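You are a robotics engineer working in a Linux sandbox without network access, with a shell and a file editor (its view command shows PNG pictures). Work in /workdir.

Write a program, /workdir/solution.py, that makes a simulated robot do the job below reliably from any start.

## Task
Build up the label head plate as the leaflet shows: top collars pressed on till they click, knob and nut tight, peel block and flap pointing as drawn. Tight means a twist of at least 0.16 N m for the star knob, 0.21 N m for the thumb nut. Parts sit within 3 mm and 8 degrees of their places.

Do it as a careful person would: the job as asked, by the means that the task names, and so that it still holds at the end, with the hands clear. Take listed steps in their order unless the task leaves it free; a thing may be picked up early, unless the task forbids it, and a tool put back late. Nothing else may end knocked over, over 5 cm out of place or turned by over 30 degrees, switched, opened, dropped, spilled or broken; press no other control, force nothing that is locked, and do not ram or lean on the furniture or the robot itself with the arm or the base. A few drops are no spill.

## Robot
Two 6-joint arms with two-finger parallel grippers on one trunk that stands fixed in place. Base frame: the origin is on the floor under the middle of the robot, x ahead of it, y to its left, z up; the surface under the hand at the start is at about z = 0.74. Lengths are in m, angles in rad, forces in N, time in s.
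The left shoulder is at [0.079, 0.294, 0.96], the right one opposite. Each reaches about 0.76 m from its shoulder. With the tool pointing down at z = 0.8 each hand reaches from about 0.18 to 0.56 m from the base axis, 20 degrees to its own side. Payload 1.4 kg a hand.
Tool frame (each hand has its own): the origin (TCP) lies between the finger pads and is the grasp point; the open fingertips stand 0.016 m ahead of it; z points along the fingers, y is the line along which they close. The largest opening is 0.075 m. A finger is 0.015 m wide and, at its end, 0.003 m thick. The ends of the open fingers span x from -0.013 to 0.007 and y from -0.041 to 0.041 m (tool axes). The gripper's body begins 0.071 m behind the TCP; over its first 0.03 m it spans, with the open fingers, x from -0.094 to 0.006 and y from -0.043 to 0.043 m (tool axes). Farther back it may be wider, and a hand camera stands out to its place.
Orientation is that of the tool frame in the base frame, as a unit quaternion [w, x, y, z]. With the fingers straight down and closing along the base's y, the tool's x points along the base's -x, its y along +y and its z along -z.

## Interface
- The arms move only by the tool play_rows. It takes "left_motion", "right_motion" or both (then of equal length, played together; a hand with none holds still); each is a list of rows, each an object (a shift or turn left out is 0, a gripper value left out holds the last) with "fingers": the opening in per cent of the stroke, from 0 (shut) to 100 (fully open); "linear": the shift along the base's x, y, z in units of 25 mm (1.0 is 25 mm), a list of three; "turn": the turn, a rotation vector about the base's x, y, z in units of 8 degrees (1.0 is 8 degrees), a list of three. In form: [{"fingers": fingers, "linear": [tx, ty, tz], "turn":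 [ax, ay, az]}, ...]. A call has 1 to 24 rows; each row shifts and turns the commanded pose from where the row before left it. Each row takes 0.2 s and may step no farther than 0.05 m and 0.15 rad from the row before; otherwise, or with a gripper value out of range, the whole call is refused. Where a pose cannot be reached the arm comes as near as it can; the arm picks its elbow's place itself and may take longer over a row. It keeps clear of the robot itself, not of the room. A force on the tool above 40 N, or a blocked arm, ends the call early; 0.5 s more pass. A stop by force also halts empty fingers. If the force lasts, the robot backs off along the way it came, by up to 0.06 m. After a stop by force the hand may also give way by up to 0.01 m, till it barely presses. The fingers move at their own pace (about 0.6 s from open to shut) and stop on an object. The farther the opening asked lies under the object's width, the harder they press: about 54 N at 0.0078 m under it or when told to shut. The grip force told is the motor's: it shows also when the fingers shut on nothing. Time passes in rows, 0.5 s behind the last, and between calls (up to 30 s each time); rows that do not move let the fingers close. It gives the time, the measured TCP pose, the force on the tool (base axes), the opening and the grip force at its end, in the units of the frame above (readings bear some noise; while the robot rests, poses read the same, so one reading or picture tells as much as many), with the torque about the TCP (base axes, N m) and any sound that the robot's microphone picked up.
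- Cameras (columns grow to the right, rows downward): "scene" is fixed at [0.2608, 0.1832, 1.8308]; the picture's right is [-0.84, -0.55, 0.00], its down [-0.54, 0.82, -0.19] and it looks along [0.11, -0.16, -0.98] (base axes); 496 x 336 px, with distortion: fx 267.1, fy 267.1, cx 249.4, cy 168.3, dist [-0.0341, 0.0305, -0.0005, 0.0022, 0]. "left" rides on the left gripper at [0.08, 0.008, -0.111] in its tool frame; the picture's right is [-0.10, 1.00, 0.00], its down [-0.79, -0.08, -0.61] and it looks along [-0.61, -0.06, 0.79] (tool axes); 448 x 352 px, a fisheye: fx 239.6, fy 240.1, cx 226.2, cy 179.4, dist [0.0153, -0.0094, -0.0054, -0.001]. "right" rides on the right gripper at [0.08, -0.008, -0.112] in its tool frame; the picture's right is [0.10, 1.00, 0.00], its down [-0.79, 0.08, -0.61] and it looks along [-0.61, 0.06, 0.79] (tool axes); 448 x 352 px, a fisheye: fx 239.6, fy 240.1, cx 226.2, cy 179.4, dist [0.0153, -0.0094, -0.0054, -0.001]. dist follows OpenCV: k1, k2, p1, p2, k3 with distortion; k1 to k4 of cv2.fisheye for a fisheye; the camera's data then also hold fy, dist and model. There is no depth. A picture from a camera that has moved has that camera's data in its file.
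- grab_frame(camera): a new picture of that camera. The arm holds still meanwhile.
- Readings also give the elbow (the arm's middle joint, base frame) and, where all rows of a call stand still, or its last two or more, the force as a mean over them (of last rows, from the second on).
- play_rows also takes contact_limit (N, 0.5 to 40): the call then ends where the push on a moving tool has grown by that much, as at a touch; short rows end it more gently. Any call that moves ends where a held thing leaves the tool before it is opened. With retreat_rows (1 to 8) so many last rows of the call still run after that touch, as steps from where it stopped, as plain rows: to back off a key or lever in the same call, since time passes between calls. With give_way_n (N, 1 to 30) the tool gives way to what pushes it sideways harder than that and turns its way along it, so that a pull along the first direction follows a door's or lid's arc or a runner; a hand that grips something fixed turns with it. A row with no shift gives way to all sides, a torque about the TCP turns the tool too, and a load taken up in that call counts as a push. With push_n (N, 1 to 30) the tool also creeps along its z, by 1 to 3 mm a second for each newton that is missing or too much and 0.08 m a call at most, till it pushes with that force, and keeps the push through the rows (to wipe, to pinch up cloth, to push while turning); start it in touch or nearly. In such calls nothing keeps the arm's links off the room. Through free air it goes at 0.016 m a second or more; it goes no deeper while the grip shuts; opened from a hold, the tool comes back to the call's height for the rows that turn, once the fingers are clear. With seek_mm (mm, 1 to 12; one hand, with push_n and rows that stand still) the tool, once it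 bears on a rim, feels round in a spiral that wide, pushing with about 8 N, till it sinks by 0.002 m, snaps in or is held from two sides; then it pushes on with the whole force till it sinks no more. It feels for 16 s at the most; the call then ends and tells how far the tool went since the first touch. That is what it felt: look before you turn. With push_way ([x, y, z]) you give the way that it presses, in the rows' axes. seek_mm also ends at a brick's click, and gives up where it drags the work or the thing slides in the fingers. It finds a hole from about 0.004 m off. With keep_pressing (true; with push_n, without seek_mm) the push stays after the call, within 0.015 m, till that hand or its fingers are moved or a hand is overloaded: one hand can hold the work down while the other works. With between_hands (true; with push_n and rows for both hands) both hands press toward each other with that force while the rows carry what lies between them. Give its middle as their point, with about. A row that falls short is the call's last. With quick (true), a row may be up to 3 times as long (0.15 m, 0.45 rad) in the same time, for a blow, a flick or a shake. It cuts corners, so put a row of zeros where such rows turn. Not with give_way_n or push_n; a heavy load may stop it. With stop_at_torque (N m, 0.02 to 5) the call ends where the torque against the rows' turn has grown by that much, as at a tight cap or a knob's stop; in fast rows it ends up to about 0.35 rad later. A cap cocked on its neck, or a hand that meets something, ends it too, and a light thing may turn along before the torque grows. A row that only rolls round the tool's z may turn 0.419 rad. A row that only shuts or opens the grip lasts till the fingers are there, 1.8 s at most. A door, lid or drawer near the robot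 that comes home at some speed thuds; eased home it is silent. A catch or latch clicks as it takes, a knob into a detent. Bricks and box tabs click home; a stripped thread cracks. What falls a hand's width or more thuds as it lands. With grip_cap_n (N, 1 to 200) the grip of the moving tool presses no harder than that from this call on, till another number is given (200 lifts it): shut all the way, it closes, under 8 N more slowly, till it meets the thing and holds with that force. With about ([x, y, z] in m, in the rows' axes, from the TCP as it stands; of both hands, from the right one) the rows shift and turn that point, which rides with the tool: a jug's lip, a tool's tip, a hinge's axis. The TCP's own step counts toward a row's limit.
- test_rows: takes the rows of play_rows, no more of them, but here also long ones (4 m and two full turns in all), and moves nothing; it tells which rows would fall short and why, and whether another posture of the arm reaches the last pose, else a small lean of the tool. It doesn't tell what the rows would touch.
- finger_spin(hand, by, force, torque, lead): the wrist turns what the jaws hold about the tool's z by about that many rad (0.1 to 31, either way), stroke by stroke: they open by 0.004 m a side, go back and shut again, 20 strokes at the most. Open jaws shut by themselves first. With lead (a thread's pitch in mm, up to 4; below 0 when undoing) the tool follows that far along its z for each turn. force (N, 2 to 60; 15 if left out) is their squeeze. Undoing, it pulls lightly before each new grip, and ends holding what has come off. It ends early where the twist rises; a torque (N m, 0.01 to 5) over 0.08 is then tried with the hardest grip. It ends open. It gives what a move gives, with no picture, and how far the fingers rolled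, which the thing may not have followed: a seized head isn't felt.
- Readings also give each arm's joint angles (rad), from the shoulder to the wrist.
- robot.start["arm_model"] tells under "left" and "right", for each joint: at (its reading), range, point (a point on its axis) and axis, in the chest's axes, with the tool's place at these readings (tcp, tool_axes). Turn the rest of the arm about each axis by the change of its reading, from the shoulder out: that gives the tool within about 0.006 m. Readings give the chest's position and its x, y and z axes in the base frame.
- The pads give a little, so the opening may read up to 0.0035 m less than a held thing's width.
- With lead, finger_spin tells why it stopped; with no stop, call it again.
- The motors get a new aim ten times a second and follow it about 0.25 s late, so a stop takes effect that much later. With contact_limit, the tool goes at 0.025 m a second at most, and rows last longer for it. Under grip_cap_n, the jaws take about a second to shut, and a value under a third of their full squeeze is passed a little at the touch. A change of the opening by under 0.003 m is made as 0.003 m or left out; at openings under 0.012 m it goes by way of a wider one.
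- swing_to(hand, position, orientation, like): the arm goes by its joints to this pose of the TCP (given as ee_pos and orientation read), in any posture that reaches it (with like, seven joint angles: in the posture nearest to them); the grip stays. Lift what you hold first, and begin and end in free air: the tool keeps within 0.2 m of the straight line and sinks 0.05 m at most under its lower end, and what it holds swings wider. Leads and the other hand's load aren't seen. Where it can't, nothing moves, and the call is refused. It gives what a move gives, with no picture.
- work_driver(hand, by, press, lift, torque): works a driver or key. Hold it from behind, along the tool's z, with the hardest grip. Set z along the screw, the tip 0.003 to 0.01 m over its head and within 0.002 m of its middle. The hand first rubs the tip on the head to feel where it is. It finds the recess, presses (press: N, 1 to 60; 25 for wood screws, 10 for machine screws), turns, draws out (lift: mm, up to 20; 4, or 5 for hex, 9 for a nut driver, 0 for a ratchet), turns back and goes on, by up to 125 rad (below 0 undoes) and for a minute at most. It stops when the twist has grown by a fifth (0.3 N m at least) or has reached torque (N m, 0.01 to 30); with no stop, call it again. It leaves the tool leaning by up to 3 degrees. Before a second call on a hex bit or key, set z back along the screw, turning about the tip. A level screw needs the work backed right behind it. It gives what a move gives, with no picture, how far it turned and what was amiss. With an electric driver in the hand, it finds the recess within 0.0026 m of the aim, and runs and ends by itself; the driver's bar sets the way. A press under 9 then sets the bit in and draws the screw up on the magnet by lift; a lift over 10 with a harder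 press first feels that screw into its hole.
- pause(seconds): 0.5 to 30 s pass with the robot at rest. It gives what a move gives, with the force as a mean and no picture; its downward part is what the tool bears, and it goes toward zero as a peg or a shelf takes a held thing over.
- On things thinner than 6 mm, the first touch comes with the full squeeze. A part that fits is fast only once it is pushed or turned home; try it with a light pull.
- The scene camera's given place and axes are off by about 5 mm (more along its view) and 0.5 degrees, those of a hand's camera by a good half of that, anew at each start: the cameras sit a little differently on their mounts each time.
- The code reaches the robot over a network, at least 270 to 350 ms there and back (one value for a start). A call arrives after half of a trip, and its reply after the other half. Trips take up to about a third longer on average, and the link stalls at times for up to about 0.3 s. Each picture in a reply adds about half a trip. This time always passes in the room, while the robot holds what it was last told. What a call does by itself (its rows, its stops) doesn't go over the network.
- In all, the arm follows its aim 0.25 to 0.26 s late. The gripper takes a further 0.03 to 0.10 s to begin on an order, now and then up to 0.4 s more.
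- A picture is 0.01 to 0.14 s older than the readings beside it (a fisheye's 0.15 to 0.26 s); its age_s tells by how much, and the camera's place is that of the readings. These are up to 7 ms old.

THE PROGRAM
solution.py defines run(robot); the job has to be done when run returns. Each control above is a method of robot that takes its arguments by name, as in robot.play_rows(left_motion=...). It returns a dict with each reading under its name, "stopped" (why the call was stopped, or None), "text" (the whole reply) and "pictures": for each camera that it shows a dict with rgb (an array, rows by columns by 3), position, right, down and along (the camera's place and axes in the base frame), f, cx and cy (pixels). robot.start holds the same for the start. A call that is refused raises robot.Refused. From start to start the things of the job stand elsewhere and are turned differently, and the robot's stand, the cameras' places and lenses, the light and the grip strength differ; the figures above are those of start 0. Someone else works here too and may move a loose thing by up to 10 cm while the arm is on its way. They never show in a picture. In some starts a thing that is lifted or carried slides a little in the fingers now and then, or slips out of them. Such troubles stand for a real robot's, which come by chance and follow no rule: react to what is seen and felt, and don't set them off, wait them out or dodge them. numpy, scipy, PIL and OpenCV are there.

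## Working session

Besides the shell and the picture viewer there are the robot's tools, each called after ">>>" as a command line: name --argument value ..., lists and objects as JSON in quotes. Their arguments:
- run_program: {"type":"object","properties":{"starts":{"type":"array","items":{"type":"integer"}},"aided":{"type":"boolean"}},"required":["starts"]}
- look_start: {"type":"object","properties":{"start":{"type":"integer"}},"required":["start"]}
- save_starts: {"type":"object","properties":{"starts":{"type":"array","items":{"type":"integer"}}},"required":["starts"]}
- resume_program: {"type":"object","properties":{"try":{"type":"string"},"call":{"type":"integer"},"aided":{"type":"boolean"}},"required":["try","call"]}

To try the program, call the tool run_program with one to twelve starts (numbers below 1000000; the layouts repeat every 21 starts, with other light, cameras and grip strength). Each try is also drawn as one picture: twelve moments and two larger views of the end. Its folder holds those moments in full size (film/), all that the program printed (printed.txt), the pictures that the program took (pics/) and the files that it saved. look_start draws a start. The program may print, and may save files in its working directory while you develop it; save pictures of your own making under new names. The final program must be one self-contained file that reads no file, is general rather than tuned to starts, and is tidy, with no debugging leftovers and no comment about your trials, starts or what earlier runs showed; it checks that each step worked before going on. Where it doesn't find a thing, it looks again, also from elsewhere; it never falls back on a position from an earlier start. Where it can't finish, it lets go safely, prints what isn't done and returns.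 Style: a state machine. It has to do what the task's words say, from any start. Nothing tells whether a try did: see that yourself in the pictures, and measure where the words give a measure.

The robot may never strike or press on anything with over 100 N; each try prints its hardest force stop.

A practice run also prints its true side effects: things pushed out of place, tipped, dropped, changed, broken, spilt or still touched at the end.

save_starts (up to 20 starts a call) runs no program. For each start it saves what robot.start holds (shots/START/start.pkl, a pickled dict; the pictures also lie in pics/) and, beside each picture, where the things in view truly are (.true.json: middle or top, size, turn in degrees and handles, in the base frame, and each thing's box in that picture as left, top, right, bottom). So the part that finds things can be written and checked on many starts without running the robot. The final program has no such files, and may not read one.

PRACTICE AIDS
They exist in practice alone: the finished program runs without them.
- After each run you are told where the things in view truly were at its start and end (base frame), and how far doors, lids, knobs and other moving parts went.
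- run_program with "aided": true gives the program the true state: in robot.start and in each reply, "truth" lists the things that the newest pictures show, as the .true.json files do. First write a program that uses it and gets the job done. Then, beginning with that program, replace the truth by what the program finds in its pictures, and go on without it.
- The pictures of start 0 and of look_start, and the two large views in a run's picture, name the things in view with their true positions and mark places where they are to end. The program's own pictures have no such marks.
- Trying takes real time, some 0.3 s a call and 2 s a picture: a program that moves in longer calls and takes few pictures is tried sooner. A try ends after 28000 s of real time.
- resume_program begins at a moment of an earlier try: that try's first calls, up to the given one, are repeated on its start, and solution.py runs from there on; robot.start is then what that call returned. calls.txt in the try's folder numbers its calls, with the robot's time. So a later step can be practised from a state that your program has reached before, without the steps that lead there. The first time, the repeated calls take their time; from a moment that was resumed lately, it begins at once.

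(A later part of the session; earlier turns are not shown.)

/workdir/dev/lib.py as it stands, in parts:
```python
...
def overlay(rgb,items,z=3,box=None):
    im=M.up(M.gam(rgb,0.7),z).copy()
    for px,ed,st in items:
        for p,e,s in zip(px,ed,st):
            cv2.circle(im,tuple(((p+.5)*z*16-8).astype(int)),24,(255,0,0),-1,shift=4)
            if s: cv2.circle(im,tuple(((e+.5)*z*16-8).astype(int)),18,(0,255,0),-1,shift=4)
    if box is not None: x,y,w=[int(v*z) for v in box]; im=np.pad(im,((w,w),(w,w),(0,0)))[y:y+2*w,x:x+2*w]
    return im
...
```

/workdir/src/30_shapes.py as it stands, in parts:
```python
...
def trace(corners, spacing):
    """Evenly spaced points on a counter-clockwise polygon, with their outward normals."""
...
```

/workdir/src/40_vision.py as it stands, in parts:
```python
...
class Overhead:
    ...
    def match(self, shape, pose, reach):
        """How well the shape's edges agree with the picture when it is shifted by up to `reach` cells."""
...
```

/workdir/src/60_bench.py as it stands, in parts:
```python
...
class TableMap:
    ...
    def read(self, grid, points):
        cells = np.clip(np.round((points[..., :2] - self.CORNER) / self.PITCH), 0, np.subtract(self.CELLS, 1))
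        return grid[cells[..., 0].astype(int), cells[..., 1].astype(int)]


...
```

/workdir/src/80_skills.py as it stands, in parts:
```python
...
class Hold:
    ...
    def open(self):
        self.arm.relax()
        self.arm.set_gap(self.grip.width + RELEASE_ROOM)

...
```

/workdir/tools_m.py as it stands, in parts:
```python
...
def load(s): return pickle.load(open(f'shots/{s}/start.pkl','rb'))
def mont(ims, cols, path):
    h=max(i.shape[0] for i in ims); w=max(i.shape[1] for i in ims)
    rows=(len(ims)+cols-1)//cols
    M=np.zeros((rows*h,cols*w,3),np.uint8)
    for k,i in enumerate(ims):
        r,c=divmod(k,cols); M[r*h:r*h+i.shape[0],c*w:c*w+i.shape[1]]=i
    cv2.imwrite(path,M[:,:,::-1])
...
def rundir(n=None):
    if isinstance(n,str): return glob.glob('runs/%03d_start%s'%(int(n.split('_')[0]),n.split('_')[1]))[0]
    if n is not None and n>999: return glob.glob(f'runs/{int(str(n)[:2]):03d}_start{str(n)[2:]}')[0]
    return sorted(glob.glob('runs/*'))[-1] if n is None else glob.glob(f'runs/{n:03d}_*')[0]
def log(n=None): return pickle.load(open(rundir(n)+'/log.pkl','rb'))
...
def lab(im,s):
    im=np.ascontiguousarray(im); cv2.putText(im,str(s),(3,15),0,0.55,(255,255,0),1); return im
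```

>>> run_program --starts '[0,1,4,8]' --aided true

```text
start 0: the program ran to its end; ended at 1246 s after 577 calls; force stops 0; side effects: none; picture: runs/027_start0/film.png
truly, at the start (base frame, m): label head plate middle [0.523, 0.032, 0.774], turned -94.0 degrees; flat collar middle [0.472, 0.449, 0.75], turned -114.0 degrees; guide roller middle [0.534, 0.421, 0.757], turned -114.0 degrees; flat collar middle [0.445, 0.388, 0.75], turned -114.0 degrees; guide roller middle [0.507, 0.36, 0.757], turned -114.0 degrees; flat collar middle [0.418, 0.328, 0.75], turned -114.0 degrees; guide roller middle [0.48, 0.3, 0.757], turned -114.0 degrees; drive roller middle [0.523, -0.222, 0.761], turned -99.0 degrees; clamp disc middle [0.513, -0.287, 0.748], turned -99.0 degrees; peel block middle [0.585, -0.268, 0.753], turned -99.0 degrees; wipe-down flap middle [0.651, -0.269, 0.757], turned -99.0 degrees; clip-on collar middle [0.596, 0.392, 0.753], turned -24.0 degrees; clip-on collar middle [0.569, 0.332, 0.753], turned -24.0 degrees; clip-on collar middle [0.542, 0.272, 0.753], turned -24.0 degrees; star knob middle [0.503, -0.348, 0.753], turned -9.0 degrees; thumb nut middle [0.632, -0.373, 0.752], turned -9.0 degrees
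truly, at the end (base frame, m): label head plate middle [0.35, 0.026, 0.774], turned -86.0 degrees; flat collar middle [0.388, 0.146, 0.761], turned -160.0 degrees; guide roller middle [0.395, 0.051, 0.78], turned -164.0 degrees; flat collar middle [0.395, 0.051, 0.761], turned 159.0 degrees; guide roller middle [0.388, 0.146, 0.78], turned -151.0 degrees; flat collar middle [0.303, 0.1, 0.761], turned -160.0 degrees; drive roller middle [0.398, -0.063, 0.772], turned -89.0 degrees; clamp disc middle [0.399, -0.063, 0.793], turned -116.0 degrees; peel block middle [0.585, -0.267, 0.753], turned -99.0 degrees; wipe-down flap middle [0.651, -0.269, 0.757], turned -99.0 degrees; clip-on collar middle [0.395, 0.051, 0.803], turned -72.0 degrees; clip-on collar middle [0.388, 0.147, 0.803], turned -50.0 degrees; clip-on collar middle [0.303, 0.101, 0.803], turned -112.0 degrees; star knob middle [0.397, -0.172, 0.749], turned 49.0 degrees; thumb nut middle [0.632, -0.373, 0.752], turned -9.0 degrees; roller tray middle [0.507, 0.361, 0.746], turned -114.0 degrees
 568 1221 GIVE_UP star knob 0 
 568 1221 SET_DOWN star knob 0 
not done: star knob, peel block, thumb nut, flap
calls 578 pics 275 t 1246.2 real 895

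start 1: the program ran to its end; ended at 1696 s after 736 calls; force stops 0; side effects: none; picture: runs/027_start1/film.png
truly, at the start (base frame, m): label head plate middle [0.549, 0.026, 0.774], turned -98.0 degrees; flat collar middle [0.393, 0.42, 0.75], turned -102.0 degrees; guide roller middle [0.46, 0.406, 0.757], turned -102.0 degrees; flat collar middle [0.38, 0.356, 0.75], turned -102.0 degrees; guide roller middle [0.446, 0.342, 0.757], turned -102.0 degrees; flat collar middle [0.366, 0.291, 0.75], turned -102.0 degrees; guide roller middle [0.432, 0.277, 0.757], turned -102.0 degrees; drive roller middle [0.43, -0.219, 0.761], turned -101.0 degrees; clamp disc middle [0.417, -0.283, 0.748], turned -101.0 degrees; peel block middle [0.49, -0.266, 0.753], turned -101.0 degrees; wipe-down flap middle [0.556, -0.27, 0.757], turned -101.0 degrees; clip-on collar middle [0.526, 0.392, 0.753], turned -12.0 degrees; clip-on collar middle [0.513, 0.327, 0.753], turned -12.0 degrees; clip-on collar middle [0.499, 0.263, 0.753], turned -12.0 degrees; star knob middle [0.405, -0.344, 0.753], turned -11.0 degrees; thumb nut middle [0.534, -0.373, 0.752], turned -11.0 degrees
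truly, at the end (base frame, m): label head plate middle [0.364, 0.029, 0.774], turned -88.0 degrees; flat collar middle [0.405, 0.148, 0.761], turned -152.0 degrees; flat collar middle [0.319, 0.105, 0.761], turned -149.0 degrees; guide roller middle [0.318, 0.105, 0.78], turned -144.0 degrees; flat collar middle [0.409, 0.052, 0.761], turned -79.0 degrees; drive roller middle [0.409, -0.062, 0.772], turned -90.0 degrees; clamp disc middle [0.409, -0.061, 0.793], turned -79.0 degrees; peel block middle [0.321, -0.004, 0.764], turned -88.0 degrees; wipe-down flap middle [0.556, -0.27, 0.757], turned -101.0 degrees; clip-on collar middle [0.319, 0.105, 0.803], turned -25.0 degrees; clip-on collar middle [0.405, 0.148, 0.803], turned -38.0 degrees; clip-on collar middle [0.409, 0.052, 0.803], turned 16.0 degrees; star knob middle [0.409, -0.062, 0.808], turned 98.0 degrees; thumb nut middle [0.532, -0.372, 0.756], turned -22.0 degrees; roller tray middle [0.446, 0.342, 0.746], turned -102.0 degrees
 670 1539 LOST thumb nut 1 
 671 1542 SEARCH thumb nut 1 
 676 1552 SEARCH thumb nut 2 
 734 1688 GIVE_UP thumb nut 0 
not done: thumb nut, flap
calls 737 pics 324 t 1695.7 real 1356

start 4: the program ran to its end; ended at 1951 s after 905 calls; force stops 0; side effects: none; picture: runs/027_start4/film.png
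truly, at the start (base frame, m): label head plate middle [0.386, -0.171, 0.774], turned -169.0 degrees; flat collar middle [0.386, 0.15, 0.75], turned -95.0 degrees; guide roller middle [0.454, 0.144, 0.757], turned -95.0 degrees; flat collar middle [0.38, 0.084, 0.75], turned -95.0 degrees; guide roller middle [0.448, 0.078, 0.757], turned -95.0 degrees; flat collar middle [0.374, 0.018, 0.75], turned -95.0 degrees; guide roller middle [0.442, 0.012, 0.757], turned -95.0 degrees; drive roller middle [0.378, -0.38, 0.761], turned -79.0 degrees; clamp disc middle [0.39, -0.445, 0.748], turned -79.0 degrees; peel block middle [0.451, -0.402, 0.753], turned -79.0 degrees; wipe-down flap middle [0.514, -0.38, 0.757], turned -79.0 degrees; clip-on collar middle [0.522, 0.138, 0.753], turned -5.0 degrees; clip-on collar middle [0.516, 0.072, 0.753], turned -5.0 degrees; clip-on collar middle [0.51, 0.006, 0.753], turned -5.0 degrees; star knob middle [0.402, -0.506, 0.753], turned 11.0 degrees; thumb nut middle [0.532, -0.484, 0.752], turned 11.0 degrees
truly, at the end (base frame, m): label head plate middle [0.41, -0.16, 0.774], turned -172.0 degrees; flat collar middle [0.438, -0.203, 0.761], turned -135.0 degrees; guide roller middle [0.438, -0.203, 0.78], turned -133.0 degrees; flat collar middle [0.533, -0.19, 0.761], turned -136.0 degrees; guide roller middle [0.482, -0.108, 0.78], turned -109.0 degrees; flat collar middle [0.482, -0.108, 0.761], turned -141.0 degrees; guide roller middle [0.533, -0.189, 0.78], turned -119.0 degrees; drive roller middle [0.324, -0.214, 0.772], turned -83.0 degrees; clamp disc middle [0.325, -0.213, 0.793], turned -21.0 degrees; peel block middle [0.373, -0.12, 0.764], turned -172.0 degrees; wipe-down flap middle [0.27, -0.135, 0.768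], turned -172.0 degrees; clip-on collar middle [0.438, -0.203, 0.803], turned -36.0 degrees; clip-on collar middle [0.482, -0.108, 0.803], turned -17.0 degrees; clip-on collar middle [0.533, -0.19, 0.803], turned -27.0 degrees; star knob middle [0.325, -0.214, 0.808], turned 106.0 degrees; thumb nut middle [0.355, -0.123, 0.781], turned 98.0 degrees
 473  945 SEARCH clamp disc 1 
calls 906 pics 400 t 1950.9 real 1767

start 8: the program ran to its end; ended at 2309 s after 1019 calls; force stops 0; side effects: none; picture: runs/027_start8/film.png
truly, at the start (base frame, m): label head plate middle [0.547, -0.031, 0.774], turned 86.0 degrees; flat collar middle [0.478, 0.32, 0.75], turned -86.0 degrees; guide roller middle [0.546, 0.324, 0.757], turned -86.0 degrees; flat collar middle [0.482, 0.254, 0.75], turned -86.0 degrees; guide roller middle [0.55, 0.258, 0.757], turned -86.0 degrees; flat collar middle [0.486, 0.188, 0.75], turned -86.0 degrees; guide roller middle [0.554, 0.192, 0.757], turned -86.0 degrees; drive roller middle [0.436, -0.297, 0.761], turned -97.0 degrees; clamp disc middle [0.428, -0.362, 0.748], turned -97.0 degrees; peel block middle [0.499, -0.34, 0.753], turned -97.0 degrees; wipe-down flap middle [0.566, -0.338, 0.757], turned -97.0 degrees; clip-on collar middle [0.614, 0.328, 0.753], turned 4.0 degrees; clip-on collar middle [0.618, 0.262, 0.753], turned 4.0 degrees; clip-on collar middle [0.622, 0.197, 0.753], turned 4.0 degrees; star knob middle [0.421, -0.424, 0.753], turned -7.0 degrees; thumb nut middle [0.552, -0.443, 0.752], turned -7.0 degrees
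truly, at the end (base frame, m): label head plate middle [0.339, -0.041, 0.774], turned 88.0 degrees; flat collar middle [0.29, -0.157, 0.761], turned -178.0 degrees; guide roller middle [0.379, -0.12, 0.78], turned -142.0 degrees; flat collar middle [0.379, -0.12, 0.761], turned 172.0 degrees; guide roller middle [0.29, -0.157, 0.78], turned -143.0 degrees; flat collar middle [0.293, -0.061, 0.761], turned -129.0 degrees; guide roller middle [0.293, -0.061, 0.78], turned -117.0 degrees; drive roller middle [0.3, 0.053, 0.772], turned -2.0 degrees; clamp disc middle [0.299, 0.053, 0.793], turned -28.0 degrees; peel block middle [0.384, -0.01, 0.764], turned 88.0 degrees; wipe-down flap middle [0.355, 0.174, 0.753], turned 62.0 degrees; clip-on collar middle [0.379, -0.12, 0.803], turned -47.0 degrees; clip-on collar middle [0.29, -0.157, 0.803], turned -57.0 degrees; clip-on collar middle [0.293, -0.061, 0.803], turned -67.0 degrees; star knob middle [0.3, 0.053, 0.808], turned 119.0 degrees; thumb nut middle [0.385, 0.008, 0.781], turned 75.0 degrees
1010 2282 GIVE_UP flap 0 
1010 2282 SET_DOWN flap 0 
not done: flap
calls 1020 pics 427 t 2309.0 real 1933
```

```bash
cd /workdir; grep -n -A200 "PICK star" runs/027_start0/trace.txt | cut -d- -f2- | cut -c1-210 | head -70
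```

```text
30 [ 510.8 -351.4  744. ]
 483 1060   see r plate N n0 q0.00 s0.0 err[ 4.3 -3.  -0.2] yaw0.1 lean0/0
 483 1060   stock stob peck flap
 486 1065   see r plate N n0 q0.00 s0.0 err[ 4.3 -3.  -0.2] yaw0.1 lean0/0 | star  T n79 q0.75 s0.5 c0.6 err[ 7.7 -4.6  0.5] yaw-0.4 lean0/0
 488 1069   see r plate N n0 q0.00 s0.0 err[ 4.3 -3.  -0.2] yaw0.1 lean0/0 | star  T n86 q0.81 s0.6 c0.7 err[ 7.3 -4.6  0.5] yaw-0.5 lean0/0
 490 1073   close True gap35.1 [-0.4  0.   7.8]
 493 1076   see r plate N n0 q0.00 s0.0 err[ 4.3 -3.  -0.2] yaw0.1 lean0/0 | star  T n70 q0.79 s0.5 c1.6 err[ 7.1 -4.8  0.8] yaw-0.0 lean1/1
 493 1076 CARRY star knob 1 
 497 1086   see r plate F n47(124) q1.00 s1.2/n46(124) q1.00 s0.4 err[ 4.3 -3.  -0.2] yaw0.1 lean0/0 | star  T n70 q0.79 s0.2 c1.1 err[ 4.2 -2.3  0.2] yaw-0.3 lean1/1
 497 1086 FIND_PLATE star knob 1 
 500 1092   see r plate T n63(116) q1.00 s0.7 err[ 4.4 -3.  -0.2] yaw0.1 lean0/0
 500 1092 CARRY star knob 2 
 503 1098   see r plate F n52(120) q1.00 s1.8/n52(120) q1.00 s0.3 err[ 4.4 -3.  -0.2] yaw0.1 lean0/0 | star  T n70 q0.80 s0.5 c1.5 err[ 5.6 -3.6 -0.5] yaw0.1 lean1/0
 503 1098 FIND_PLATE star knob 2 
 506 1103   see r plate T n60(116) q1.00 s0.6 err[ 4.4 -3.  -0.2] yaw0.1 lean0/0
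 506 1103 CARRY star knob 3 
 509 1109   see r plate F n54(120) q1.00 s1.9/n54(119) q1.00 s0.3 err[ 4.4 -3.  -0.2] yaw0.1 lean0/0 | star  T n70 q0.76 s0.2 c1.4 err[ 5.4 -4.  -0.5] yaw-0.0 lean1/1
 509 1109 FIND_PLATE star knob 3 
 512 1115   see r plate T n59(115) q0.98 s0.4 err[ 4.4 -3.  -0.2] yaw0.1 lean0/0
 512 1115 CARRY star knob 4 
 515 1120   see r plate F n54(122) q1.00 s1.8/n55(122) q1.00 s0.5 err[ 4.4 -3.  -0.2] yaw0.1 lean0/0 | star  T n70 q0.73 s0.1 c1.6 err[ 5.4 -4.1 -0.5] yaw-0.2 lean1/0
 515 1120 FIND_PLATE star knob 4 
 518 1126   see r plate T n63(117) q1.00 s0.6 err[ 4.4 -3.  -0.2] yaw0.1 lean0/0
 518 1126 CARRY star knob 5 
 521 1131   see r plate F n54(119) q1.00 s2.0/n54(119) q1.00 s0.4 err[ 4.4 -3.  -0.2] yaw0.1 lean0/0 | star  T n70 q0.71 s0.3 c1.4 err[ 5.6 -4.2  0.6] yaw0.2 lean1/0
 521 1131 FIND_PLATE star knob 5 
 523 1137   see r plate T n60(115) q1.00 s0.4 err[ 4.4 -3.  -0.2] yaw0.1 lean0/0
 523 1137 CARRY star knob 6 
 526 1142   see r plate F n54(123) q1.00 s2.0/n54(123) q1.00 s0.3 err[ 4.4 -3.  -0.2] yaw0.1 lean0/0 | star  T n70 q0.77 s0.1 c1.5 err[ 5.2 -3.5  0.3] yaw-0.2 lean1/1
 526 1142 FIND_PLATE star knob 6 
 529 1148   see r plate T n65(118) q0.98 s0.4 err[ 4.4 -3.  -0.2] yaw0.1 lean0/0
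 529 1148 CARRY star knob 7 
 532 1154   see r plate F n53(121) q1.00 s2.0/n52(120) q1.00 s0.4 err[ 4.4 -3.  -0.2] yaw0.1 lean0/0 | star  T n70 q0.73 s0.3 c1.6 err[ 5.4 -3.9  0. ] yaw0.2 lean1/0
 532 1154 FIND_PLATE star knob 7 
 535 1159   see r plate T n61(116) q1.00 s0.3 err[ 4.4 -3.  -0.2] yaw0.1 lean0/0
 535 1159 CARRY star knob 8 
 538 1165   see r plate F n51(122) q1.00 s1.8/n51(122) q1.00 s0.4 err[ 4.4 -3.  -0.2] yaw0.1 lean0/0 | star  T n70 q0.76 s0.3 c1.3 err[ 5.1 -3.8  0.1] yaw-0.1 lean1/1
 538 1165 FIND_PLATE star knob 8 
 541 1170   see r plate T n61(116) q0.98 s0.4 err[ 4.4 -3.  -0.2] yaw0.1 lean0/0
 541 1170 CARRY star knob 9 
 544 1176   see r plate F n54(122) q1.00 s1.6/n54(122) q1.00 s0.6 err[ 4.4 -3.  -0.2] yaw0.1 lean0/0 | star  T n70 q0.76 s0.2 c1.3 err[ 5.5 -3.7 -0.2] yaw-0.0 lean1/0
 544 1176 FIND_PLATE star knob 9 
 547 1182   see r plate T n60(115) q1.00 s0.3 err[ 4.4 -3.  -0.2] yaw0.1 lean0/0
 547 1182 CARRY star knob 10 
 550 1187   see r plate F n51(122) q1.00 s1.7/n51(123) q1.00 s0.3 err[ 4.4 -3.  -0.2] yaw0.1 lean0/0 | star  T n70 q0.79 s0.2 c1.3 err[ 5.2 -3.5  0.2] yaw-0.0 lean1/0
 550 1187 FIND_PLATE star knob 10 
 553 1193   see r plate T n63(117) q1.00 s0.2 err[ 4.4 -3.  -0.2] yaw0.1 lean0/0
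 553 1193 CARRY star knob 11 
 556 1199   see r plate F n50(125) q1.00 s1.8/n50(125) q1.00 s0.4 err[ 4.4 -3.  -0.2] yaw0.1 lean0/0 | star  T n70 q0.74 s0.2 c1.3 err[ 5.5 -3.5  0.3] yaw-0.1 lean1/0
 556 1199 FIND_PLATE star knob 11 
 559 1204   see r plate T n65(117) q1.00 s0.3 err[ 4.4 -3.  -0.2] yaw0.1 lean0/0
 559 1204 CARRY star knob 12 
 562 1210   see r plate F n53(122) q1.00 s1.7/n53(122) q1.00 s0.3 err[ 4.4 -3.  -0.2] yaw0.1 lean0/0 | star  T n70 q0.77 s0.1 c1.1 err[ 5.6 -3.3  0.2] yaw-0.1 lean1/0
 562 1210 FIND_PLATE star knob 12 
 565 1216   see r plate T n60(116) q0.97 s0.3 err[ 4.4 -3.  -0.2] yaw0.1 lean0/0
 565 1216 CARRY star knob 13 
 568 1221   see r plate F n53(123) q1.00 s2.0/n54(123) q1.00 s0.6 err[ 4.4 -3.  -0.2] yaw0.1 lean0/0 | star  T n70 q0.74 s0.2 c1.3 err[ 5.6 -3.5  0.4] yaw-0.1 lean1/0
 568 1221 GIVE_UP star knob 0 
 568 1221 SET_DOWN star knob 0 
 572 1229   see r plate T n47(81) q1.00 s1.2 err[ 4.4 -3.1 -0.3] yaw0.1 lean0/0 | star  T n70 q0.74 s0.4 c0.7 err[ 4.8 -3.1 -0.8] yaw-0.3 lean1/0
 575 1238 FINISH star knob 0 
```

```bash
cd /workdir && grep -A60 "PICK thumb" runs/027_start1/trace.txt | cut -c1-210 | head -42; echo; grep -A60 "PICK flap" runs/027_start8/trace.txt | cut -c1-210 | head -62
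```

```text
 656 1510 PICK thumb nut 1 right tilt8 swing-0 [ 525.1 -378.7  744. ]
 660 1519   see r plate N n0 q0.00 s0.0 err[-9.4 -4.3 -0.5] yaw-0.1 lean0/0
 660 1519   stock thut flap
 662 1525   see r plate N n0 q0.00 s0.0 err[-9.4 -4.3 -0.6] yaw-0.1 lean0/0 | thumb T n63 q0.79 s2.2 c0.7 err[-6.4 -5.4 -3.8] yaw0.0 lean0/0
 664 1528   see r plate N n0 q0.00 s0.0 err[-9.4 -4.3 -0.6] yaw-0.1 lean0/0 | thumb T n63 q0.63 s2.1 c0.8 err[-7.  -5.3 -3.6] yaw0.0 lean0/0
 666 1533   close True gap26.9 [ 0.3 -0.   9.2]
 669 1536   see r plate N n0 q0.00 s0.0 err[-9.4 -4.3 -0.6] yaw-0.1 lean0/0 | thumb T n45 q0.80 s2.2 c0.9 err[-6.9 -5.5 -1.5] yaw-0.0 lean1/1
 669 1536 CARRY thumb nut 1 
 670 1539   STOPPED stopped in row 5 (right hand): the held thing left the tool; the commanded pose is now the measured one
 670 1539 LOST thumb nut 1 
 671 1542 SEARCH thumb nut 1 
 674 1545   see r plate N n0 q0.00 s0.0 err[-9.4 -4.3 -0.6] yaw-0.1 lean0/0
 674 1545   stock thut flap
 674 1545 CHOOSE thumb nut 2 
 674 1545 PICK thumb nut 2 right tilt8 swing0 [ 527.2 -379.4  740. ]
 676 1552   see r plate N n0 q0.00 s0.0 err[-9.4 -4.3 -0.6] yaw-0.1 lean0/0
 676 1552   stock flap
 676 1552 CHOOSE thumb nut 3 
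 676 1552 SEARCH thumb nut 2 
 679 1558   see r plate N n0 q0.00 s0.0 err[-9.4 -4.3 -0.6] yaw-0.1 lean0/0
 679 1558   stock thut flap
 679 1558 CHOOSE thumb nut 4 
 679 1558 PICK thumb nut 3 right tilt8 swing0 [ 527.2 -379.2  740. ]
 681 1565   see r plate N n0 q0.00 s0.0 err[-9.4 -4.3 -0.6] yaw-0.1 lean0/0
 681 1565   stock thut flap
 683 1570   see r plate N n0 q0.00 s0.0 err[-9.4 -4.3 -0.6] yaw-0.1 lean0/0 | thumb F n62 q0.40 s1.8 c0.2/n62 q0.37 s1.3 c0.2 err[-4.8 -7.2 -8. ] yaw0.0 lean0/47
 684 1574 CHOOSE thumb nut 5 
 684 1574 PICK thumb nut 4 right tilt8 swing0 [ 527.2 -379.2  740. ]
 686 1577   see r plate N n0 q0.00 s0.0 err[-9.4 -4.3 -0.6] yaw-0.1 lean0/0
 686 1577   stock thut flap
 689 1582   see r plate N n0 q0.00 s0.0 err[-9.4 -4.3 -0.6] yaw-0.1 lean0/0 | thumb F n62 q0.39 s1.1 c0.3/n62 q0.39 s1.2 c0.3 err[-4.8 -7.2 -8. ] yaw0.0 lean0/47
 690 1586 CHOOSE thumb nut 6 
 690 1586 PICK thumb nut 5 right tilt8 swing0 [ 527.2 -379.2  740. ]
 692 1590   see r plate N n0 q0.00 s0.0 err[-9.4 -4.3 -0.6] yaw-0.1 lean0/0
 692 1590   stock thut flap
 695 1595   see r plate N n0 q0.00 s0.0 err[-9.4 -4.3 -0.6] yaw-0.1 lean0/0 | thumb F n62 q0.35 s2.0 c0.3/n62 q0.39 s1.0 c0.3 err[-4.8 -7.2 -8. ] yaw0.0 lean0/47
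 696 1599 CHOOSE thumb nut 7 
 696 1599 PICK thumb nut 6 right tilt8 swing0 [ 527.2 -379.2  740. ]
 698 1603   see r plate N n0 q0.00 s0.0 err[-9.4 -4.3 -0.6] yaw-0.1 lean0/0
 698 1603   stock thut flap
 700 1608   see r plate N n0 q0.00 s0.0 err[-9.4 -4.3 -0.6] yaw-0.1 lean0/0 | thumb F n62 q0.39 s3.5 c0.3/n62 q0.40 s1.1 c0.3 err[-4.8 -7.2 -8. ] yaw0.0 lean0/47
 701 1612 CHOOSE thumb nut 8 

 898 2052 PICK flap 1 right tilt16 swing-59 [ 566.3 -317.7  744. ]
 902 2062   see r plate N n0 q0.00 s0.0 err[-3.8  1.5  0.2] yaw0.3 lean0/0
 902 2062   stock flap
 905 2068   see r plate N n0 q0.00 s0.0 err[-3.8  1.5  0.3] yaw0.3 lean0/0 | flap T n99 q0.65 s1.6 c0.8 err[-2.8 -0.2  0. ] yaw0.9 lean0/0
 908 2071   see r plate N n0 q0.00 s0.0 err[-3.8  1.5  0.3] yaw0.3 lean0/0 | flap T n99 q0.63 s0.7 c0.7 err[-2.9 -0.2  0.1] yaw0.8 lean0/0
 909 2074   close True gap20.9 [ 0.2 -0.   9.8]
 912 2077   see r plate N n0 q0.00 s0.0 err[-3.8  1.5  0.3] yaw0.3 lean0/0 | flap N n47 q0.79 s0.9 c1.2 err[-2.2 -1.1  1.2] yaw-2.2 lean1/2
 912 2077 CARRY flap 1 
 917 2090   see r plate F n31(73) q0.97 s1.9/n31(73) q0.97 s0.8 err[-3.8  1.5  0.3] yaw0.3 lean0/0 | flap N n47 q0.85 s0.4 c1.2 err[-6.3  2.5  0.9] yaw-2.3 lean0/0
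 917 2090 FIND_PLATE flap 1 
 921 2098   see r plate T n79(121) q0.99 s0.8 err[-3.8  1.5  0.3] yaw0.3 lean0/0
 921 2098 CARRY flap 2 
 925 2106   see r plate F n29(77) q1.00 s2.1/n29(77) q1.00 s0.9 err[-3.8  1.5  0.3] yaw0.3 lean0/0 | flap N n47 q0.83 s0.6 c1.3 err[-5.6  3.5  0.2] yaw-1.6 lean0/1
 925 2106 FIND_PLATE flap 2 
 928 2114   see r plate T n80(123) q0.99 s0.8 err[-3.8  1.4  0.3] yaw0.3 lean0/0
 928 2114 CARRY flap 3 
 932 2122   see r plate F n31(73) q0.94 s1.8/n31(73) q0.97 s0.6 err[-3.8  1.4  0.3] yaw0.3 lean0/0 | flap N n47 q0.94 s0.3 c1.2 err[-5.4  2.6  0.3] yaw-2.4 lean0/0
 932 2122 FIND_PLATE flap 3 
 936 2130   see r plate T n78(120) q0.97 s0.3 err[-3.8  1.4  0.3] yaw0.3 lean0/0
 936 2130 CARRY flap 4 
 940 2138   see r plate F n31(77) q1.00 s1.9/n31(77) q1.00 s0.8 err[-3.8  1.4  0.3] yaw0.3 lean0/0 | flap N n47 q0.85 s0.6 c1.3 err[-5.5  3.1  0.6] yaw-2.4 lean0/0
 940 2138 FIND_PLATE flap 4 
 944 2146   see r plate T n77(120) q1.00 s0.5 err[-3.8  1.4  0.3] yaw0.3 lean0/0
 944 2146 CARRY flap 5 
 948 2154   see r plate F n30(73) q0.87 s1.8/n29(73) q1.00 s1.1 err[-3.8  1.4  0.3] yaw0.3 lean0/0 | flap N n47 q0.91 s0.4 c1.3 err[-5.4  3.   0.4] yaw-2.2 lean0/0
 948 2154 FIND_PLATE flap 5 
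 952 2162   see r plate T n77(119) q1.00 s0.7 err[-3.7  1.4  0.3] yaw0.3 lean0/0
 952 2162 CARRY flap 6 
 956 2170   see r plate F n30(75) q0.97 s2.2/n30(74) q1.00 s0.9 err[-3.7  1.4  0.3] yaw0.3 lean0/0 | flap N n47 q0.87 s0.5 c1.2 err[-5.3  3.8  0. ] yaw-2.4 lean0/0
 956 2170 FIND_PLATE flap 6 
 960 2178   see r plate T n80(121) q1.00 s0.6 err[-3.7  1.4  0.3] yaw0.3 lean0/0
 960 2178 CARRY flap 7 
 964 2186   see r plate F n30(74) q1.00 s2.2/n30(74) q1.00 s1.1 err[-3.7  1.4  0.3] yaw0.3 lean0/0 | flap N n47 q0.89 s0.5 c1.2 err[-5.3  3.4  0.5] yaw-1.6 lean0/0
 964 2186 FIND_PLATE flap 7 
 968 2194   see r plate T n81(121) q1.00 s0.5 err[-3.7  1.4  0.3] yaw0.3 lean0/0
 968 2194 CARRY flap 8 
 972 2202   see r plate F n29(74) q0.97 s1.7/n29(74) q0.97 s1.0 err[-3.7  1.4  0.3] yaw0.3 lean0/0 | flap N n47 q0.89 s0.5 c1.3 err[-5.5  3.5  0.1] yaw-2.5 lean0/1
 972 2202 FIND_PLATE flap 8 
 976 2210   see r plate T n78(120) q1.00 s0.3 err[-3.7  1.4  0.3] yaw0.3 lean0/0
 976 2210 CARRY flap 9 
 980 2218   see r plate F n31(73) q0.97 s1.8/n29(75) q0.97 s0.7 err[-3.7  1.4  0.3] yaw0.3 lean0/0 | flap N n47 q0.91 s0.4 c1.3 err[-5.1  3.2  0.9] yaw-2.1 lean1/1
 980 2218 FIND_PLATE flap 9 
 984 2227   see r plate T n78(119) q0.99 s0.5 err[-3.7  1.4  0.3] yaw0.3 lean0/0
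 984 2227 CARRY flap 10 
 988 2234   see r plate F n31(74) q1.00 s2.0/n29(74) q1.00 s1.0 err[-3.7  1.4  0.3] yaw0.3 lean0/0 | flap N n47 q0.87 s0.6 c1.3 err[-5.8  3.2  0.3] yaw-2.4 lean0/0
 988 2234 FIND_PLATE flap 10 
 991 2243   see r plate T n81(121) q1.00 s0.4 err[-3.7  1.4  0.3] yaw0.3 lean0/0
 991 2243 CARRY flap 11 
 995 2250   see r plate F n31(77) q1.00 s2.0/n28(77) q1.00 s1.0 err[-3.7  1.4  0.3] yaw0.3 lean0/0 | flap N n47 q0.85 s0.8 c1.3 err[-5.1  2.9 -0.1] yaw-2.4 lean0/1
 995 2250 FIND_PLATE flap 11 
 999 2258   see r plate T n79(121) q1.00 s0.5 err[-3.7  1.3  0.3] yaw0.3 lean0/0
 999 2258 CARRY flap 12 
1003 2266   see r plate F n29(77) q1.00 s2.5/n28(74) q1.00 s0.9 err[-3.7  1.3  0.3] yaw0.3 lean0/0 | flap N n47 q0.83 s0.7 c1.3 err[-6.1  3.6  0.7] yaw-2.5 lean0/1
1003 2266 FIND_PLATE flap 12 
1006 2274   see r plate T n79(120) q1.00 s0.5 err[-3.7  1.3  0.3] yaw0.3 lean0/0
1006 2274 CARRY flap 13 
1010 2282   see r plate F n30(77) q1.00 s2.2/n30(75) q1.00 s1.3 err[-3.7  1.3  0.3] yaw0.3 lean0/0 | flap N n47 q0.83 s0.7 c1.3 err[-6.1  3.7  0.4] yaw-2.6 lean0/1
1010 2282 GIVE_UP flap 0 
1010 2282 SET_DOWN flap 0 
1013 2288   see r plate F n28(44) q1.00 s1.3 err[-3.7  1.3  0.3] yaw0.3 lean0/0 | flap N n47 q0.77 s0.8 c1.3 err[-6.3  3.4  1.5] yaw-1.7 lean1/1
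1016 2296 FINISH flap 0 
```

```bash
cd /workdir && python - <<'E'
exec(open('dev/lib.py').read())
ims=[]
for run,c,box in [('27_0',503,None),('27_8',925,None),('27_1',669,None),('27_1',683,(226,135,70))]:
    L=M.log(run); F=pickle.load(open(M.rundir(run)+'/fits.pkl','rb'))
    rgb=list(L[c][2]['pictures'].values())[0]['rgb']
    ims.append(M.lab(overlay(rgb,[f[2:5] for f in F if f[0]==c] if not box else [],1.3 if not box else 3.2,box),run+' %d'%c))
M.mont(ims,2,'tmp/a.png')
L=M.log('27_1'); print(L[670][2]['text']); print(len(L[670][1]['right_motion'])); print([ (np.round(r['linear'],2)*25).tolist() for r in L[670][1]['right_motion'][:7]])
print(L[683][2]['truth'])
E
```

```text
t: 1538.8
left_ee_pos: [0.1797, 0.564, 0.9535]
left_orientation: [-0.002, -0.532, 0.846, 0.036]
left_ft_force: [0.2, 0.7, 0.3]
left_moment: [0.05, -0.01, -0.03]
left_finger_gap: 0.0328
left_grasp_force: 0.0
left_joint angles: [-1.11, 0.206, 0.0, 1.698, 1.203, 1.635, 0.012]
left_elbow: [0.0931, 0.366, 1.2179]
right_ee_pos: [0.5335, -0.3718, 0.8641]
right_orientation: [0.06, 0.108, 0.992, -0.016]
right_ft_force: [2.4, -0.2, 1.5]
right_moment: [0.0, 0.07, 0.02]
right_finger_gap: 0.0
right_grasp_force: 39.3
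right_joint angles: [-0.147, 0.997, 0.0, 0.798, 1.229, 1.599, 0.07]
right_elbow: [0.299, -0.3351, 1.103]
right joints allow a turn about the tool's z of: [1.92, -2.094]
chest position: [0.0, -0.0001, 0.9601]
chest axes: [[1.0, 0.0, 0.0], [0.0, 1.0, 0.0], [0.0, 0.0, 1.0]]
stopped in row 5 (right hand): the held thing left the tool; the commanded pose is now the measured one
24
[[-0.0, 0.0, 9.25], [-0.0, 0.0, 20.5], [-0.0, 0.0, 20.5], [-0.0, 0.0, 9.25], [-0.0, 2.75, 0.25], [-0.25, 8.0, 0.5], [-0.75, 12.75, 0.75]]
[{'name': 'label head plate', 'centre': [0.364, 0.029, 0.774], 'size': [0.3, 0.17, 0.068], 'yaw': -88.0, 'tilt': 0, 'foot_top_z': [0.74, 0.808]}, {'name': 'flat collar', 'centre': [0.405, 0.148, 0.761], 'size': [0.036, 0.036, 0.012], 'yaw': -152.0, 'tilt': 0, 'foot_top_z': [0.755, 0.767]}, {'name': 'guide roller', 'centre': [0.405, 0.148, 0.78], 'size': [0.023, 0.023, 0.026], 'yaw': -145.0, 'tilt': 0, 'foot_top_z': [0.767, 0.793]}, {'name': 'flat collar', 'centre': [0.319, 0.105, 0.761], 'size': [0.036, 0.036, 0.012], 'yaw': -149.0, 'tilt': 0, 'foot_top_z': [0.755, 0.767]}, {'name': 'guide roller', 'centre': [0.318, 0.105, 0.78], 'size': [0.023, 0.023, 0.026], 'yaw': -144.0, 'tilt': 0, 'foot_top_z': [0.767, 0.793]}, {'name': 'flat collar', 'centre': [0.409, 0.052, 0.761], 'size': [0.036, 0.036, 0.012], 'yaw': -79.0, 'tilt': 0, 'foot_top_z': [0.755, 0.767]}, {'name': 'guide roller', 'centre': [0.409, 0.052, 0.78], 'size': [0.023, 0.023, 0.026], 'yaw': -164.0, 'tilt': 0, 'foot_top_z': [0.767, 0.793]}, {'name': 'drive roller', 'centre': [0.409, -0.062, 0.772], 'size': [0.044, 0.044, 0.034], 'yaw': -90.0, 'tilt': 0, 'foot_top_z': [0.755, 0.789]}, {'name': 'clamp disc', 'centre': [0.409, -0.061, 0.793], 'size': [0.034, 0.034, 0.009], 'yaw': -79.0, 'tilt': 0, 'foot_top_z':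 [0.789, 0.798]}, {'name': 'peel block', 'centre': [0.321, -0.004, 0.764], 'size': [0.107, 0.024, 0.018], 'yaw': -88.0, 'tilt': 0, 'foot_top_z': [0.755, 0.773]}, {'name': 'wipe-down flap', 'centre': [0.556, -0.27, 0.757], 'size': [0.061, 0.022, 0.026], 'yaw': -101.0, 'tilt': 0, 'foot_top_z': [0.744, 0.77]}, {'name': 'clip-on collar', 'centre': [0.319, 0.105, 0.803], 'size': [0.036, 0.036, 0.019], 'yaw': -25.0, 'tilt': 0, 'foot_top_z': [0.794, 0.813]}, {'name': 'clip-on collar', 'centre': [0.405, 0.148, 0.803], 'size': [0.036, 0.036, 0.019], 'yaw': -38.0, 'tilt': 0, 'foot_top_z': [0.794, 0.813]}, {'name': 'clip-on collar', 'centre': [0.409, 0.052, 0.803], 'size': [0.036, 0.036, 0.019], 'yaw': 16.0, 'tilt': 0, 'foot_top_z': [0.794, 0.813]}, {'name': 'star knob', 'centre': [0.409, -0.062, 0.808], 'size': [0.037, 0.035, 0.019], 'yaw': 98.0, 'tilt': 0, 'foot_top_z': [0.798, 0.817]}, {'name': 'thumb nut', 'centre': [0.532, -0.372, 0.756], 'size': [0.028, 0.028, 0.016], 'yaw': -22.0, 'tilt': 47, 'foot_top_z': [0.739, 0.772]}]
```

View /workdir/tmp/a.png

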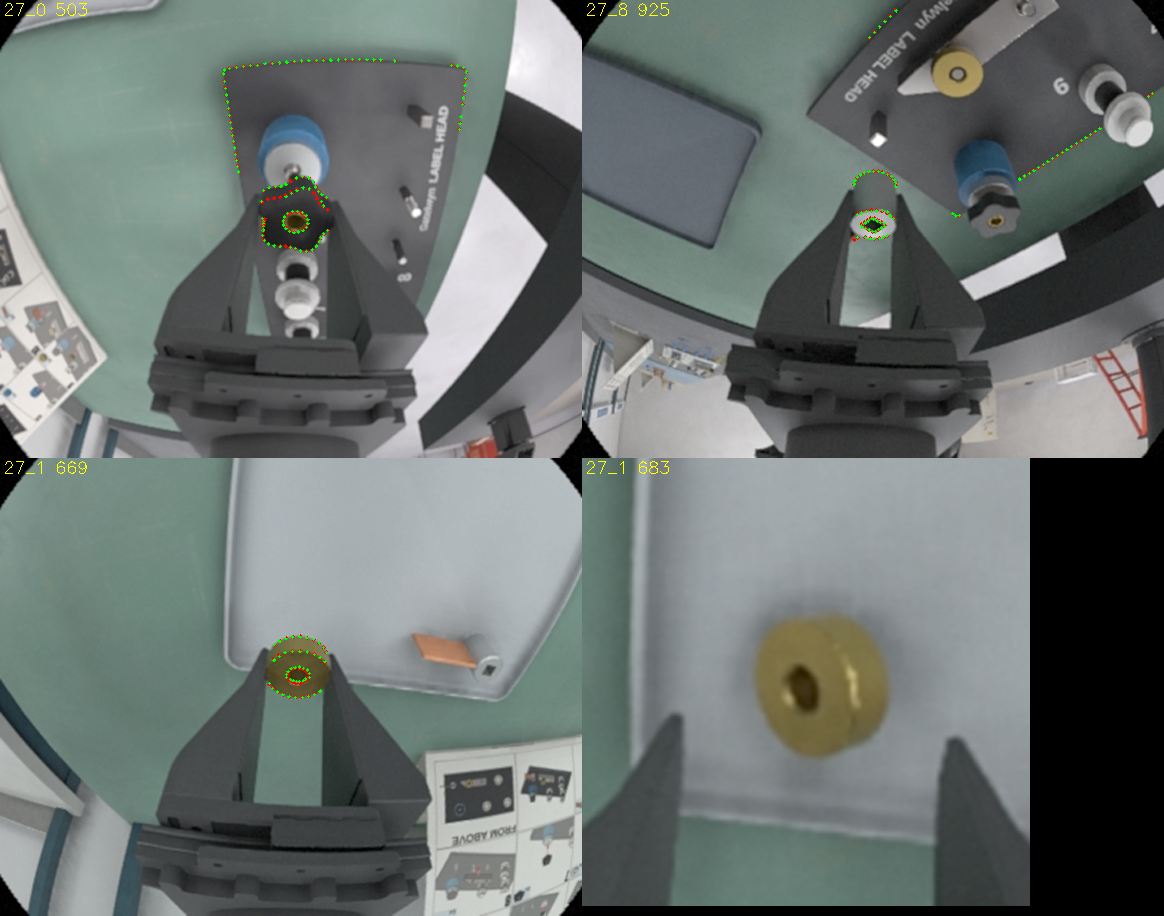

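```bash
cd /workdir && cat > dev/sum.py <<'E'
# sum.py RUN... : one line per step: states visited
import sys,re,glob
for pat in sys.argv[1:]:
  for d in sorted(glob.glob('runs/%03d_start%s'%(int(pat.split('_')[0]),pat.split('_')[1] if '_' in pat else '*'))):
    out=[];cur=[];name=None
    for l in open(d+'/trace.txt'):
        m=re.match(r'\s*(\d+)\s+(\d+) ([A-Z_]+) ([a-z -]*?) ?(\d+)',l)
        if 'STOPPED' in l: cur.append('!%s:%s'%(l.split()[0],'left' if 'left the tool' in l else l.split('STOPPED')[1].strip()[:60]))
        elif 'heard' in l and 'snap' not in l: cur.append('(%s)'%l.split('heard')[1].strip())
        elif 'sits False' in l: cur.append('nosit')
        elif m:
            s=m.group(3)
            if s=='CHOOSE' and m.group(5)=='1' or s=='FINISH': out.append((name,cur)); cur=[]; name=m.group(4)[:5]+'@'+m.group(1)
            cur.append(s)
    out.append((name,cur)); res=[]
    for name,cur in out:
        c={}
        for s in cur: c[s]=c.get(s,0)+1
        odd=['%s%s'%(s.lower(),n if n>1 else '') for s,n in c.items() if (n>1 and s not in('CHOOSE','REGRIP')) or s not in 'FINISH CHOOSE PICK CARRY INSERT SEAT PRESS ENGAGE REGRIP TURN TIGHTEN RELEASE VERIFY CALIBRATE SURVEY'.split()]
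        if odd: res.append('%s[%s]'%(name or '',' '.join(odd)))
    print(d[5:],' '.join(res))
E
python dev/sum.py 27; grep -A400 "PICK star" runs/027_start4/trace.txt | grep -v "see r plate T\|REGRIP\|TURN\|plate N" | cut -c1-150 | head -90
```

```text
027_start0 [find_plate3 calibrate2 arrange3] flat @183[pick2] clip-@307[pick2] drive@404[insert2] clamp@442[pick2] star @479[carry13 find_plate12 give_up set_down]
027_start1 [find_plate3 calibrate2 arrange3] star @465[turn13 tighten2] peel @612[insert2] thumb@656[pick12 !670:left lost search2 give_up]
027_start4 [find_plate2 calibrate2 arrange2 !101:stopped in row 9 (right hand): the arm was blocked; the comm !104:stopped in row 18 (right hand): the arm was blocked; the com] flat @178[insert2] clamp@470[pick2 search] star @504[turn17 tighten7] peel @689[insert2] thumb@735[turn12]
027_start8 [find_plate7 calibrate2 arrange7 !160:stopped in row 8 (right hand): the arm was blocked; the comm] flat @240[pick2] clip-@464[pick2] drive@507[insert2] star @581[turn13 tighten2] thumb@762[turn12] flap@898[carry13 find_plate12 give_up set_down]
 504 1002 PICK star knob 1 right tilt0 swing-0 [ 405.8 -500.8  744. ]
 507 1008   stock stob peck thut flap
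 514 1020   close True gap34.7 [-0.6 -0.   9.8]
 517 1022 CARRY star knob 1 
 521 1032 INSERT star knob 1 
 527 1039   hover  at[-0.7 -0.7 59.2] lean0.3 yaw-0.1 gap34.7 F[ 0.6 -0.8  0. ] M0.01
 528 1046   wriggle  at[ 0.2  0.4 50.8] lean0.3 yaw0.0 gap34.3 F[-0.7 -1.1  4.4] M-0.01
 528 1046 SEAT star knob 1 
 528 1046 ENGAGE star knob 1 
 530 1054   screw 2.43 at[-0.1 -0.3 49.9] lean0.4 yaw0.0 gap34.3 F[ 0.  -0.7  5.3] M0.03
 532 1060   resists_pull 1.0 at[ 0.1  0.4 50.2] lean0.6 yaw0.0 gap34.3 F[-0.8 -0.8  0. ] M0.02
 540 1084   screw 3.13 at[-0.2  0.2 48.7] lean0.6 yaw-0.3 gap34.2 F[4.1 0.3 1.2] M0.04
 547 1101   screw 0.15 at[ 0.2  0.4 49.3] lean0.3 yaw0.0 gap34.0 F[ 0.9  0.7 -0.2] M-0.01
 547 1101 TIGHTEN star knob 1 
 551 1107   tighten 0.11 at[ 0.6  0.9 49.2] lean0.5 yaw-6.6 gap34.0 F[ 0.1 -0.9 -0.6] M0.06
 558 1125   screw 3.13 at[-0.5  0.7 48.6] lean0.8 yaw0.1 gap35.5 F[ 3.4  1.2 -0.2] M0.04
 565 1141   screw 0.04 at[ 0.3  1.5 48.6] lean0.2 yaw-0.3 gap35.4 F[ 1.1 -0.5  0.5] M0.02
 565 1141 TIGHTEN star knob 2 
 570 1148   tighten 0.08 at[ 0.8  1.7 48.7] lean0.3 yaw-9.2 gap35.4 F[-0.7 -1.  -0.8] M0.03
 577 1165   screw 3.13 at[-0.5  0.8 48.5] lean1.0 yaw-0.1 gap35.2 F[4.1 0.3 1.5] M0.05
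 585 1191   screw 3.12 at[-0.6  0.9 48.6] lean1.1 yaw-0.3 gap35.2 F[ 2.4 -0.6  2.5] M0.00
 593 1219   screw 3.13 at[-0.7  1.8 47. ] lean1.3 yaw-0.0 gap35.2 F[2.8 1.1 0.2] M0.06
 600 1235   screw 0.02 at[ 0.5  1.  46.8] lean0.3 yaw-0.2 gap35.2 F[ 1.2 -0.2  0.6] M-0.01
 600 1235 TIGHTEN star knob 3 
 604 1241   tighten 0.09 at[ 0.7  1.1 46.7] lean0.2 yaw-7.2 gap35.2 F[2.  0.2 0.3] M0.05
 611 1258   screw 3.13 at[-1.   1.9 46.1] lean1.0 yaw-0.1 gap34.2 F[2.3 0.7 0.3] M0.06
 618 1274   screw 0.0 at[ 0.7  0.9 45.6] lean0.2 yaw-0.6 gap34.3 F[ 0.5 -1.1  0.7] M0.01
 618 1274 TIGHTEN star knob 4 
 622 1280   tighten 0.1 at[ 0.7  0.9 45.6] lean0.4 yaw-7.8 gap34.2 F[-0.3 -1.8  0. ] M0.05
 628 1288   screw 0.03 at[ 0.6  1.5 45.9] lean0.3 yaw-0.5 gap34.8 F[ 0.5  0.6 -0.4] M-0.01
 628 1288 TIGHTEN star knob 5 
 632 1293   tighten 0.08 at[ 0.6  2.1 46. ] lean0.3 yaw-7.9 gap34.8 F[-1.6 -1.4 -0.4] M0.02
 639 1309   screw 3.13 at[-0.7  1.  46.4] lean0.8 yaw-0.5 gap35.5 F[ 3.6 -0.3  1.4] M-0.01
 647 1333   screw 3.12 at[-0.8  0.7 45.9] lean0.7 yaw-0.3 gap35.5 F[3.3 0.8 0.7] M0.02
 654 1348   screw 0.01 at[ 0.7  1.6 45.8] lean0.3 yaw-0.3 gap35.4 F[1.1 1.  0.4] M-0.04
 654 1348 TIGHTEN star knob 6 
 658 1354   tighten 0.05 at[ 0.7  1.5 45.7] lean0.3 yaw-7.3 gap35.2 F[ 0.1 -1.2  0.8] M0.02
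 665 1372   screw 3.13 at[-0.8  1.2 44.8] lean1.1 yaw-0.3 gap35.5 F[2.2 1.2 1.7] M0.05
 673 1398   screw 3.12 at[-0.9  1.2 43.9] lean0.9 yaw-0.5 gap35.5 F[4.2 0.4 1.3] M0.08
 681 1422   screw 2.89 at[-0.9  1.1 43.7] lean1.2 yaw-0.5 gap35.5 F[-1.   0.3  0. ] M-0.07
 681 1422 TIGHTEN star knob 7 
 684 1426   tighten 0.69 at[-1.   1.  43.8] lean1.2 yaw-2.1 gap35.5 F[ 2.2 -0.5 -0.1] M0.69
 684 1426 RELEASE star knob 1 
 687 1431 VERIFY star knob 1 
 689 1431   sits True n86 q0.64 s3.9 c0.1 share 1.00 z1.3 err[ 2.4  5.  -0.6] yaw-1.6 lean0/0
 689 1431 CHOOSE peel block 1 
 689 1431 PICK peel block 1 right tilt0 swing114 [ 448.4 -361.3  744. ]
 693 1443   stock peck thut flap
 701 1457   close True gap23.7 [ 0.4 -0.   9.9]
 704 1460 CARRY peel block 1 
 708 1469 INSERT peel block 1 
 714 1477   hover  at[-1.   2.1 38.6] lean0.5 yaw-0.2 gap23.7 F[ 1.2  0.3 -3. ] M-0.01
 715 1484   wriggle  at[ 0.7 -0.  26.3] lean0.1 yaw0.1 gap23.7 F[-0.6 -0.6 -2.3] M-0.03
 721 1490   hover  at[-0.3 -0.5 28.9] lean0.2 yaw0.1 gap23.7 F[-0.3  0.9 -4.5] M-0.01
 722 1496   wriggle  at[ 0.1 -0.3 22.5] lean0.1 yaw0.2 gap23.6 F[ 0.6 -0.5 -1.4] M0.02
 722 1496   touches  at[ 0.2 -0.4 23.3] lean0.1 yaw0.2 gap23.6 F[ 0.6 -0.5 -1.4] M0.02
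 722 1496 INSERT peel block 2 
 728 1502   hover  at[-0.4 -0.8 33.4] lean0.1 yaw0.1 gap23.6 F[ 0.8  0.6 -3.4] M0.02
 730 1510   wriggle  at[ 1.   0.7 17.4] lean0.2 yaw-0.0 gap23.6 F[-1.8 -1.  -2.2] M-0.01
 730 1510 SEAT peel block 1 
 731 1513 RELEASE peel block 1 
 733 1518 VERIFY peel block 1 
 735 1518   sits True n112 q0.93 s1.1 c0.4 share 0.71 z0.6 err[ 2.6  5.5 -0.2] yaw-0.1 lean0/0
 735 1518 CHOOSE thumb nut 1 
 735 1518 PICK thumb nut 1 right tilt8 swing-15 [ 537.3 -478.9  744. ]
 739 1526   stock thut flap
 747 1540   close True gap26.1 [ 1.5 -0.  12. ]
 750 1543 CARRY thumb nut 1 
 754 1553 INSERT thumb nut 1 
 760 1561   hover  at[-0.6 -3.3 36.7] lean1.6 yaw0.5 gap26.1 F[-0.4 -1.4 -0.1] M0.02
 761 1568   wriggle  at[ 0.2 -0.9 26.7] lean0.2 yaw-0.0 gap26.1 F[-0.5 -0.6  0.4] M0.00
 761 1568 SEAT thumb nut 1 
 761 1568 ENGAGE thumb nut 1 
 763 1576   screw 2.43 at[-0.5  0.7 23.2] lean0.3 yaw-0.0 gap26.1 F[ 1.1 -0.2  2.8] M0.04
 765 1581   resists_pull 1.0 at[-0.7  1.6 23.3] lean0.4 yaw-0.3 gap26.1 F[0.7 2.2 0.8] M-0.03
 774 1608   screw 3.13 at[-0.2  1.1 22.6] lean0.5 yaw0.1 gap26.2 F[ 1.3  1.4 -0.2] M0.04
 782 1632   screw 3.12 at[-0.2  0.8 23. ] lean0.5 yaw-0.0 gap26.2 F[-0.2  0.4  1.3] M0.09
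 790 1656   screw 3.12 at[-0.1  0.4 23. ] lean0.7 yaw-0.0 gap26.2 F[1.5 0.6 0.1] M0.09
 798 1680   screw 3.13 at[-0.1  0.7 22. ] lean0.6 yaw0.0 gap26.2 F[-0.9 -1.2 -0.6] M0.02
 806 1704   screw 3.13 at[-0.2  0.2 21.8] lean0.8 yaw-0.2 gap26.2 F[ 0.8  0.4 -0.4] M0.07
 814 1727   screw 3.13 at[-0.2  0.8 21.3] lean0.8 yaw0.3 gap26.2 F[2.1 0.9 0.5] M0.07
 822 1752   screw 3.13 at[-0.2  0.5 20.3] lean0.9 yaw-0.0 gap26.2 F[1.4 0.2 0. ] M0.06
 830 1777   screw 3.13 at[-0.3  0.9 19.4] lean0.9 yaw0.1 gap26.2 F[ 0.9  0.3 -0.2] M0.05
 838 1801   screw 3.13 at[-0.7  1.3 19.8] lean0.7 yaw0.1 gap26.1 F[1.8 0.8 1.2] M0.09
 846 1825   screw 3.13 at[-0.2  0.9 19. ] lean0.8 yaw0.0 gap26.2 F[-1.   0.4  0.9] M0.01
 854 1852   screw 3.13 at[-0.2  0.7 18.2] lean0.9 yaw0.2 gap26.1 F[ 2.3  0.3 -0.1] M0.09
 861 1872   screw 1.05 at[-0.7 -0.6 18.1] lean0.5 yaw0.2 gap26.1 F[0.  1.9 0.6] M-0.03
 861 1872 TIGHTEN thumb nut 1 
 869 1884   tighten 0.53 at[-0.6  0.6 17.8] lean0.6 yaw-11.2 gap26.1 F[-0.9 -1.5 -0.2] M0.53
 869 1884 RELEASE thumb nut 1 
```

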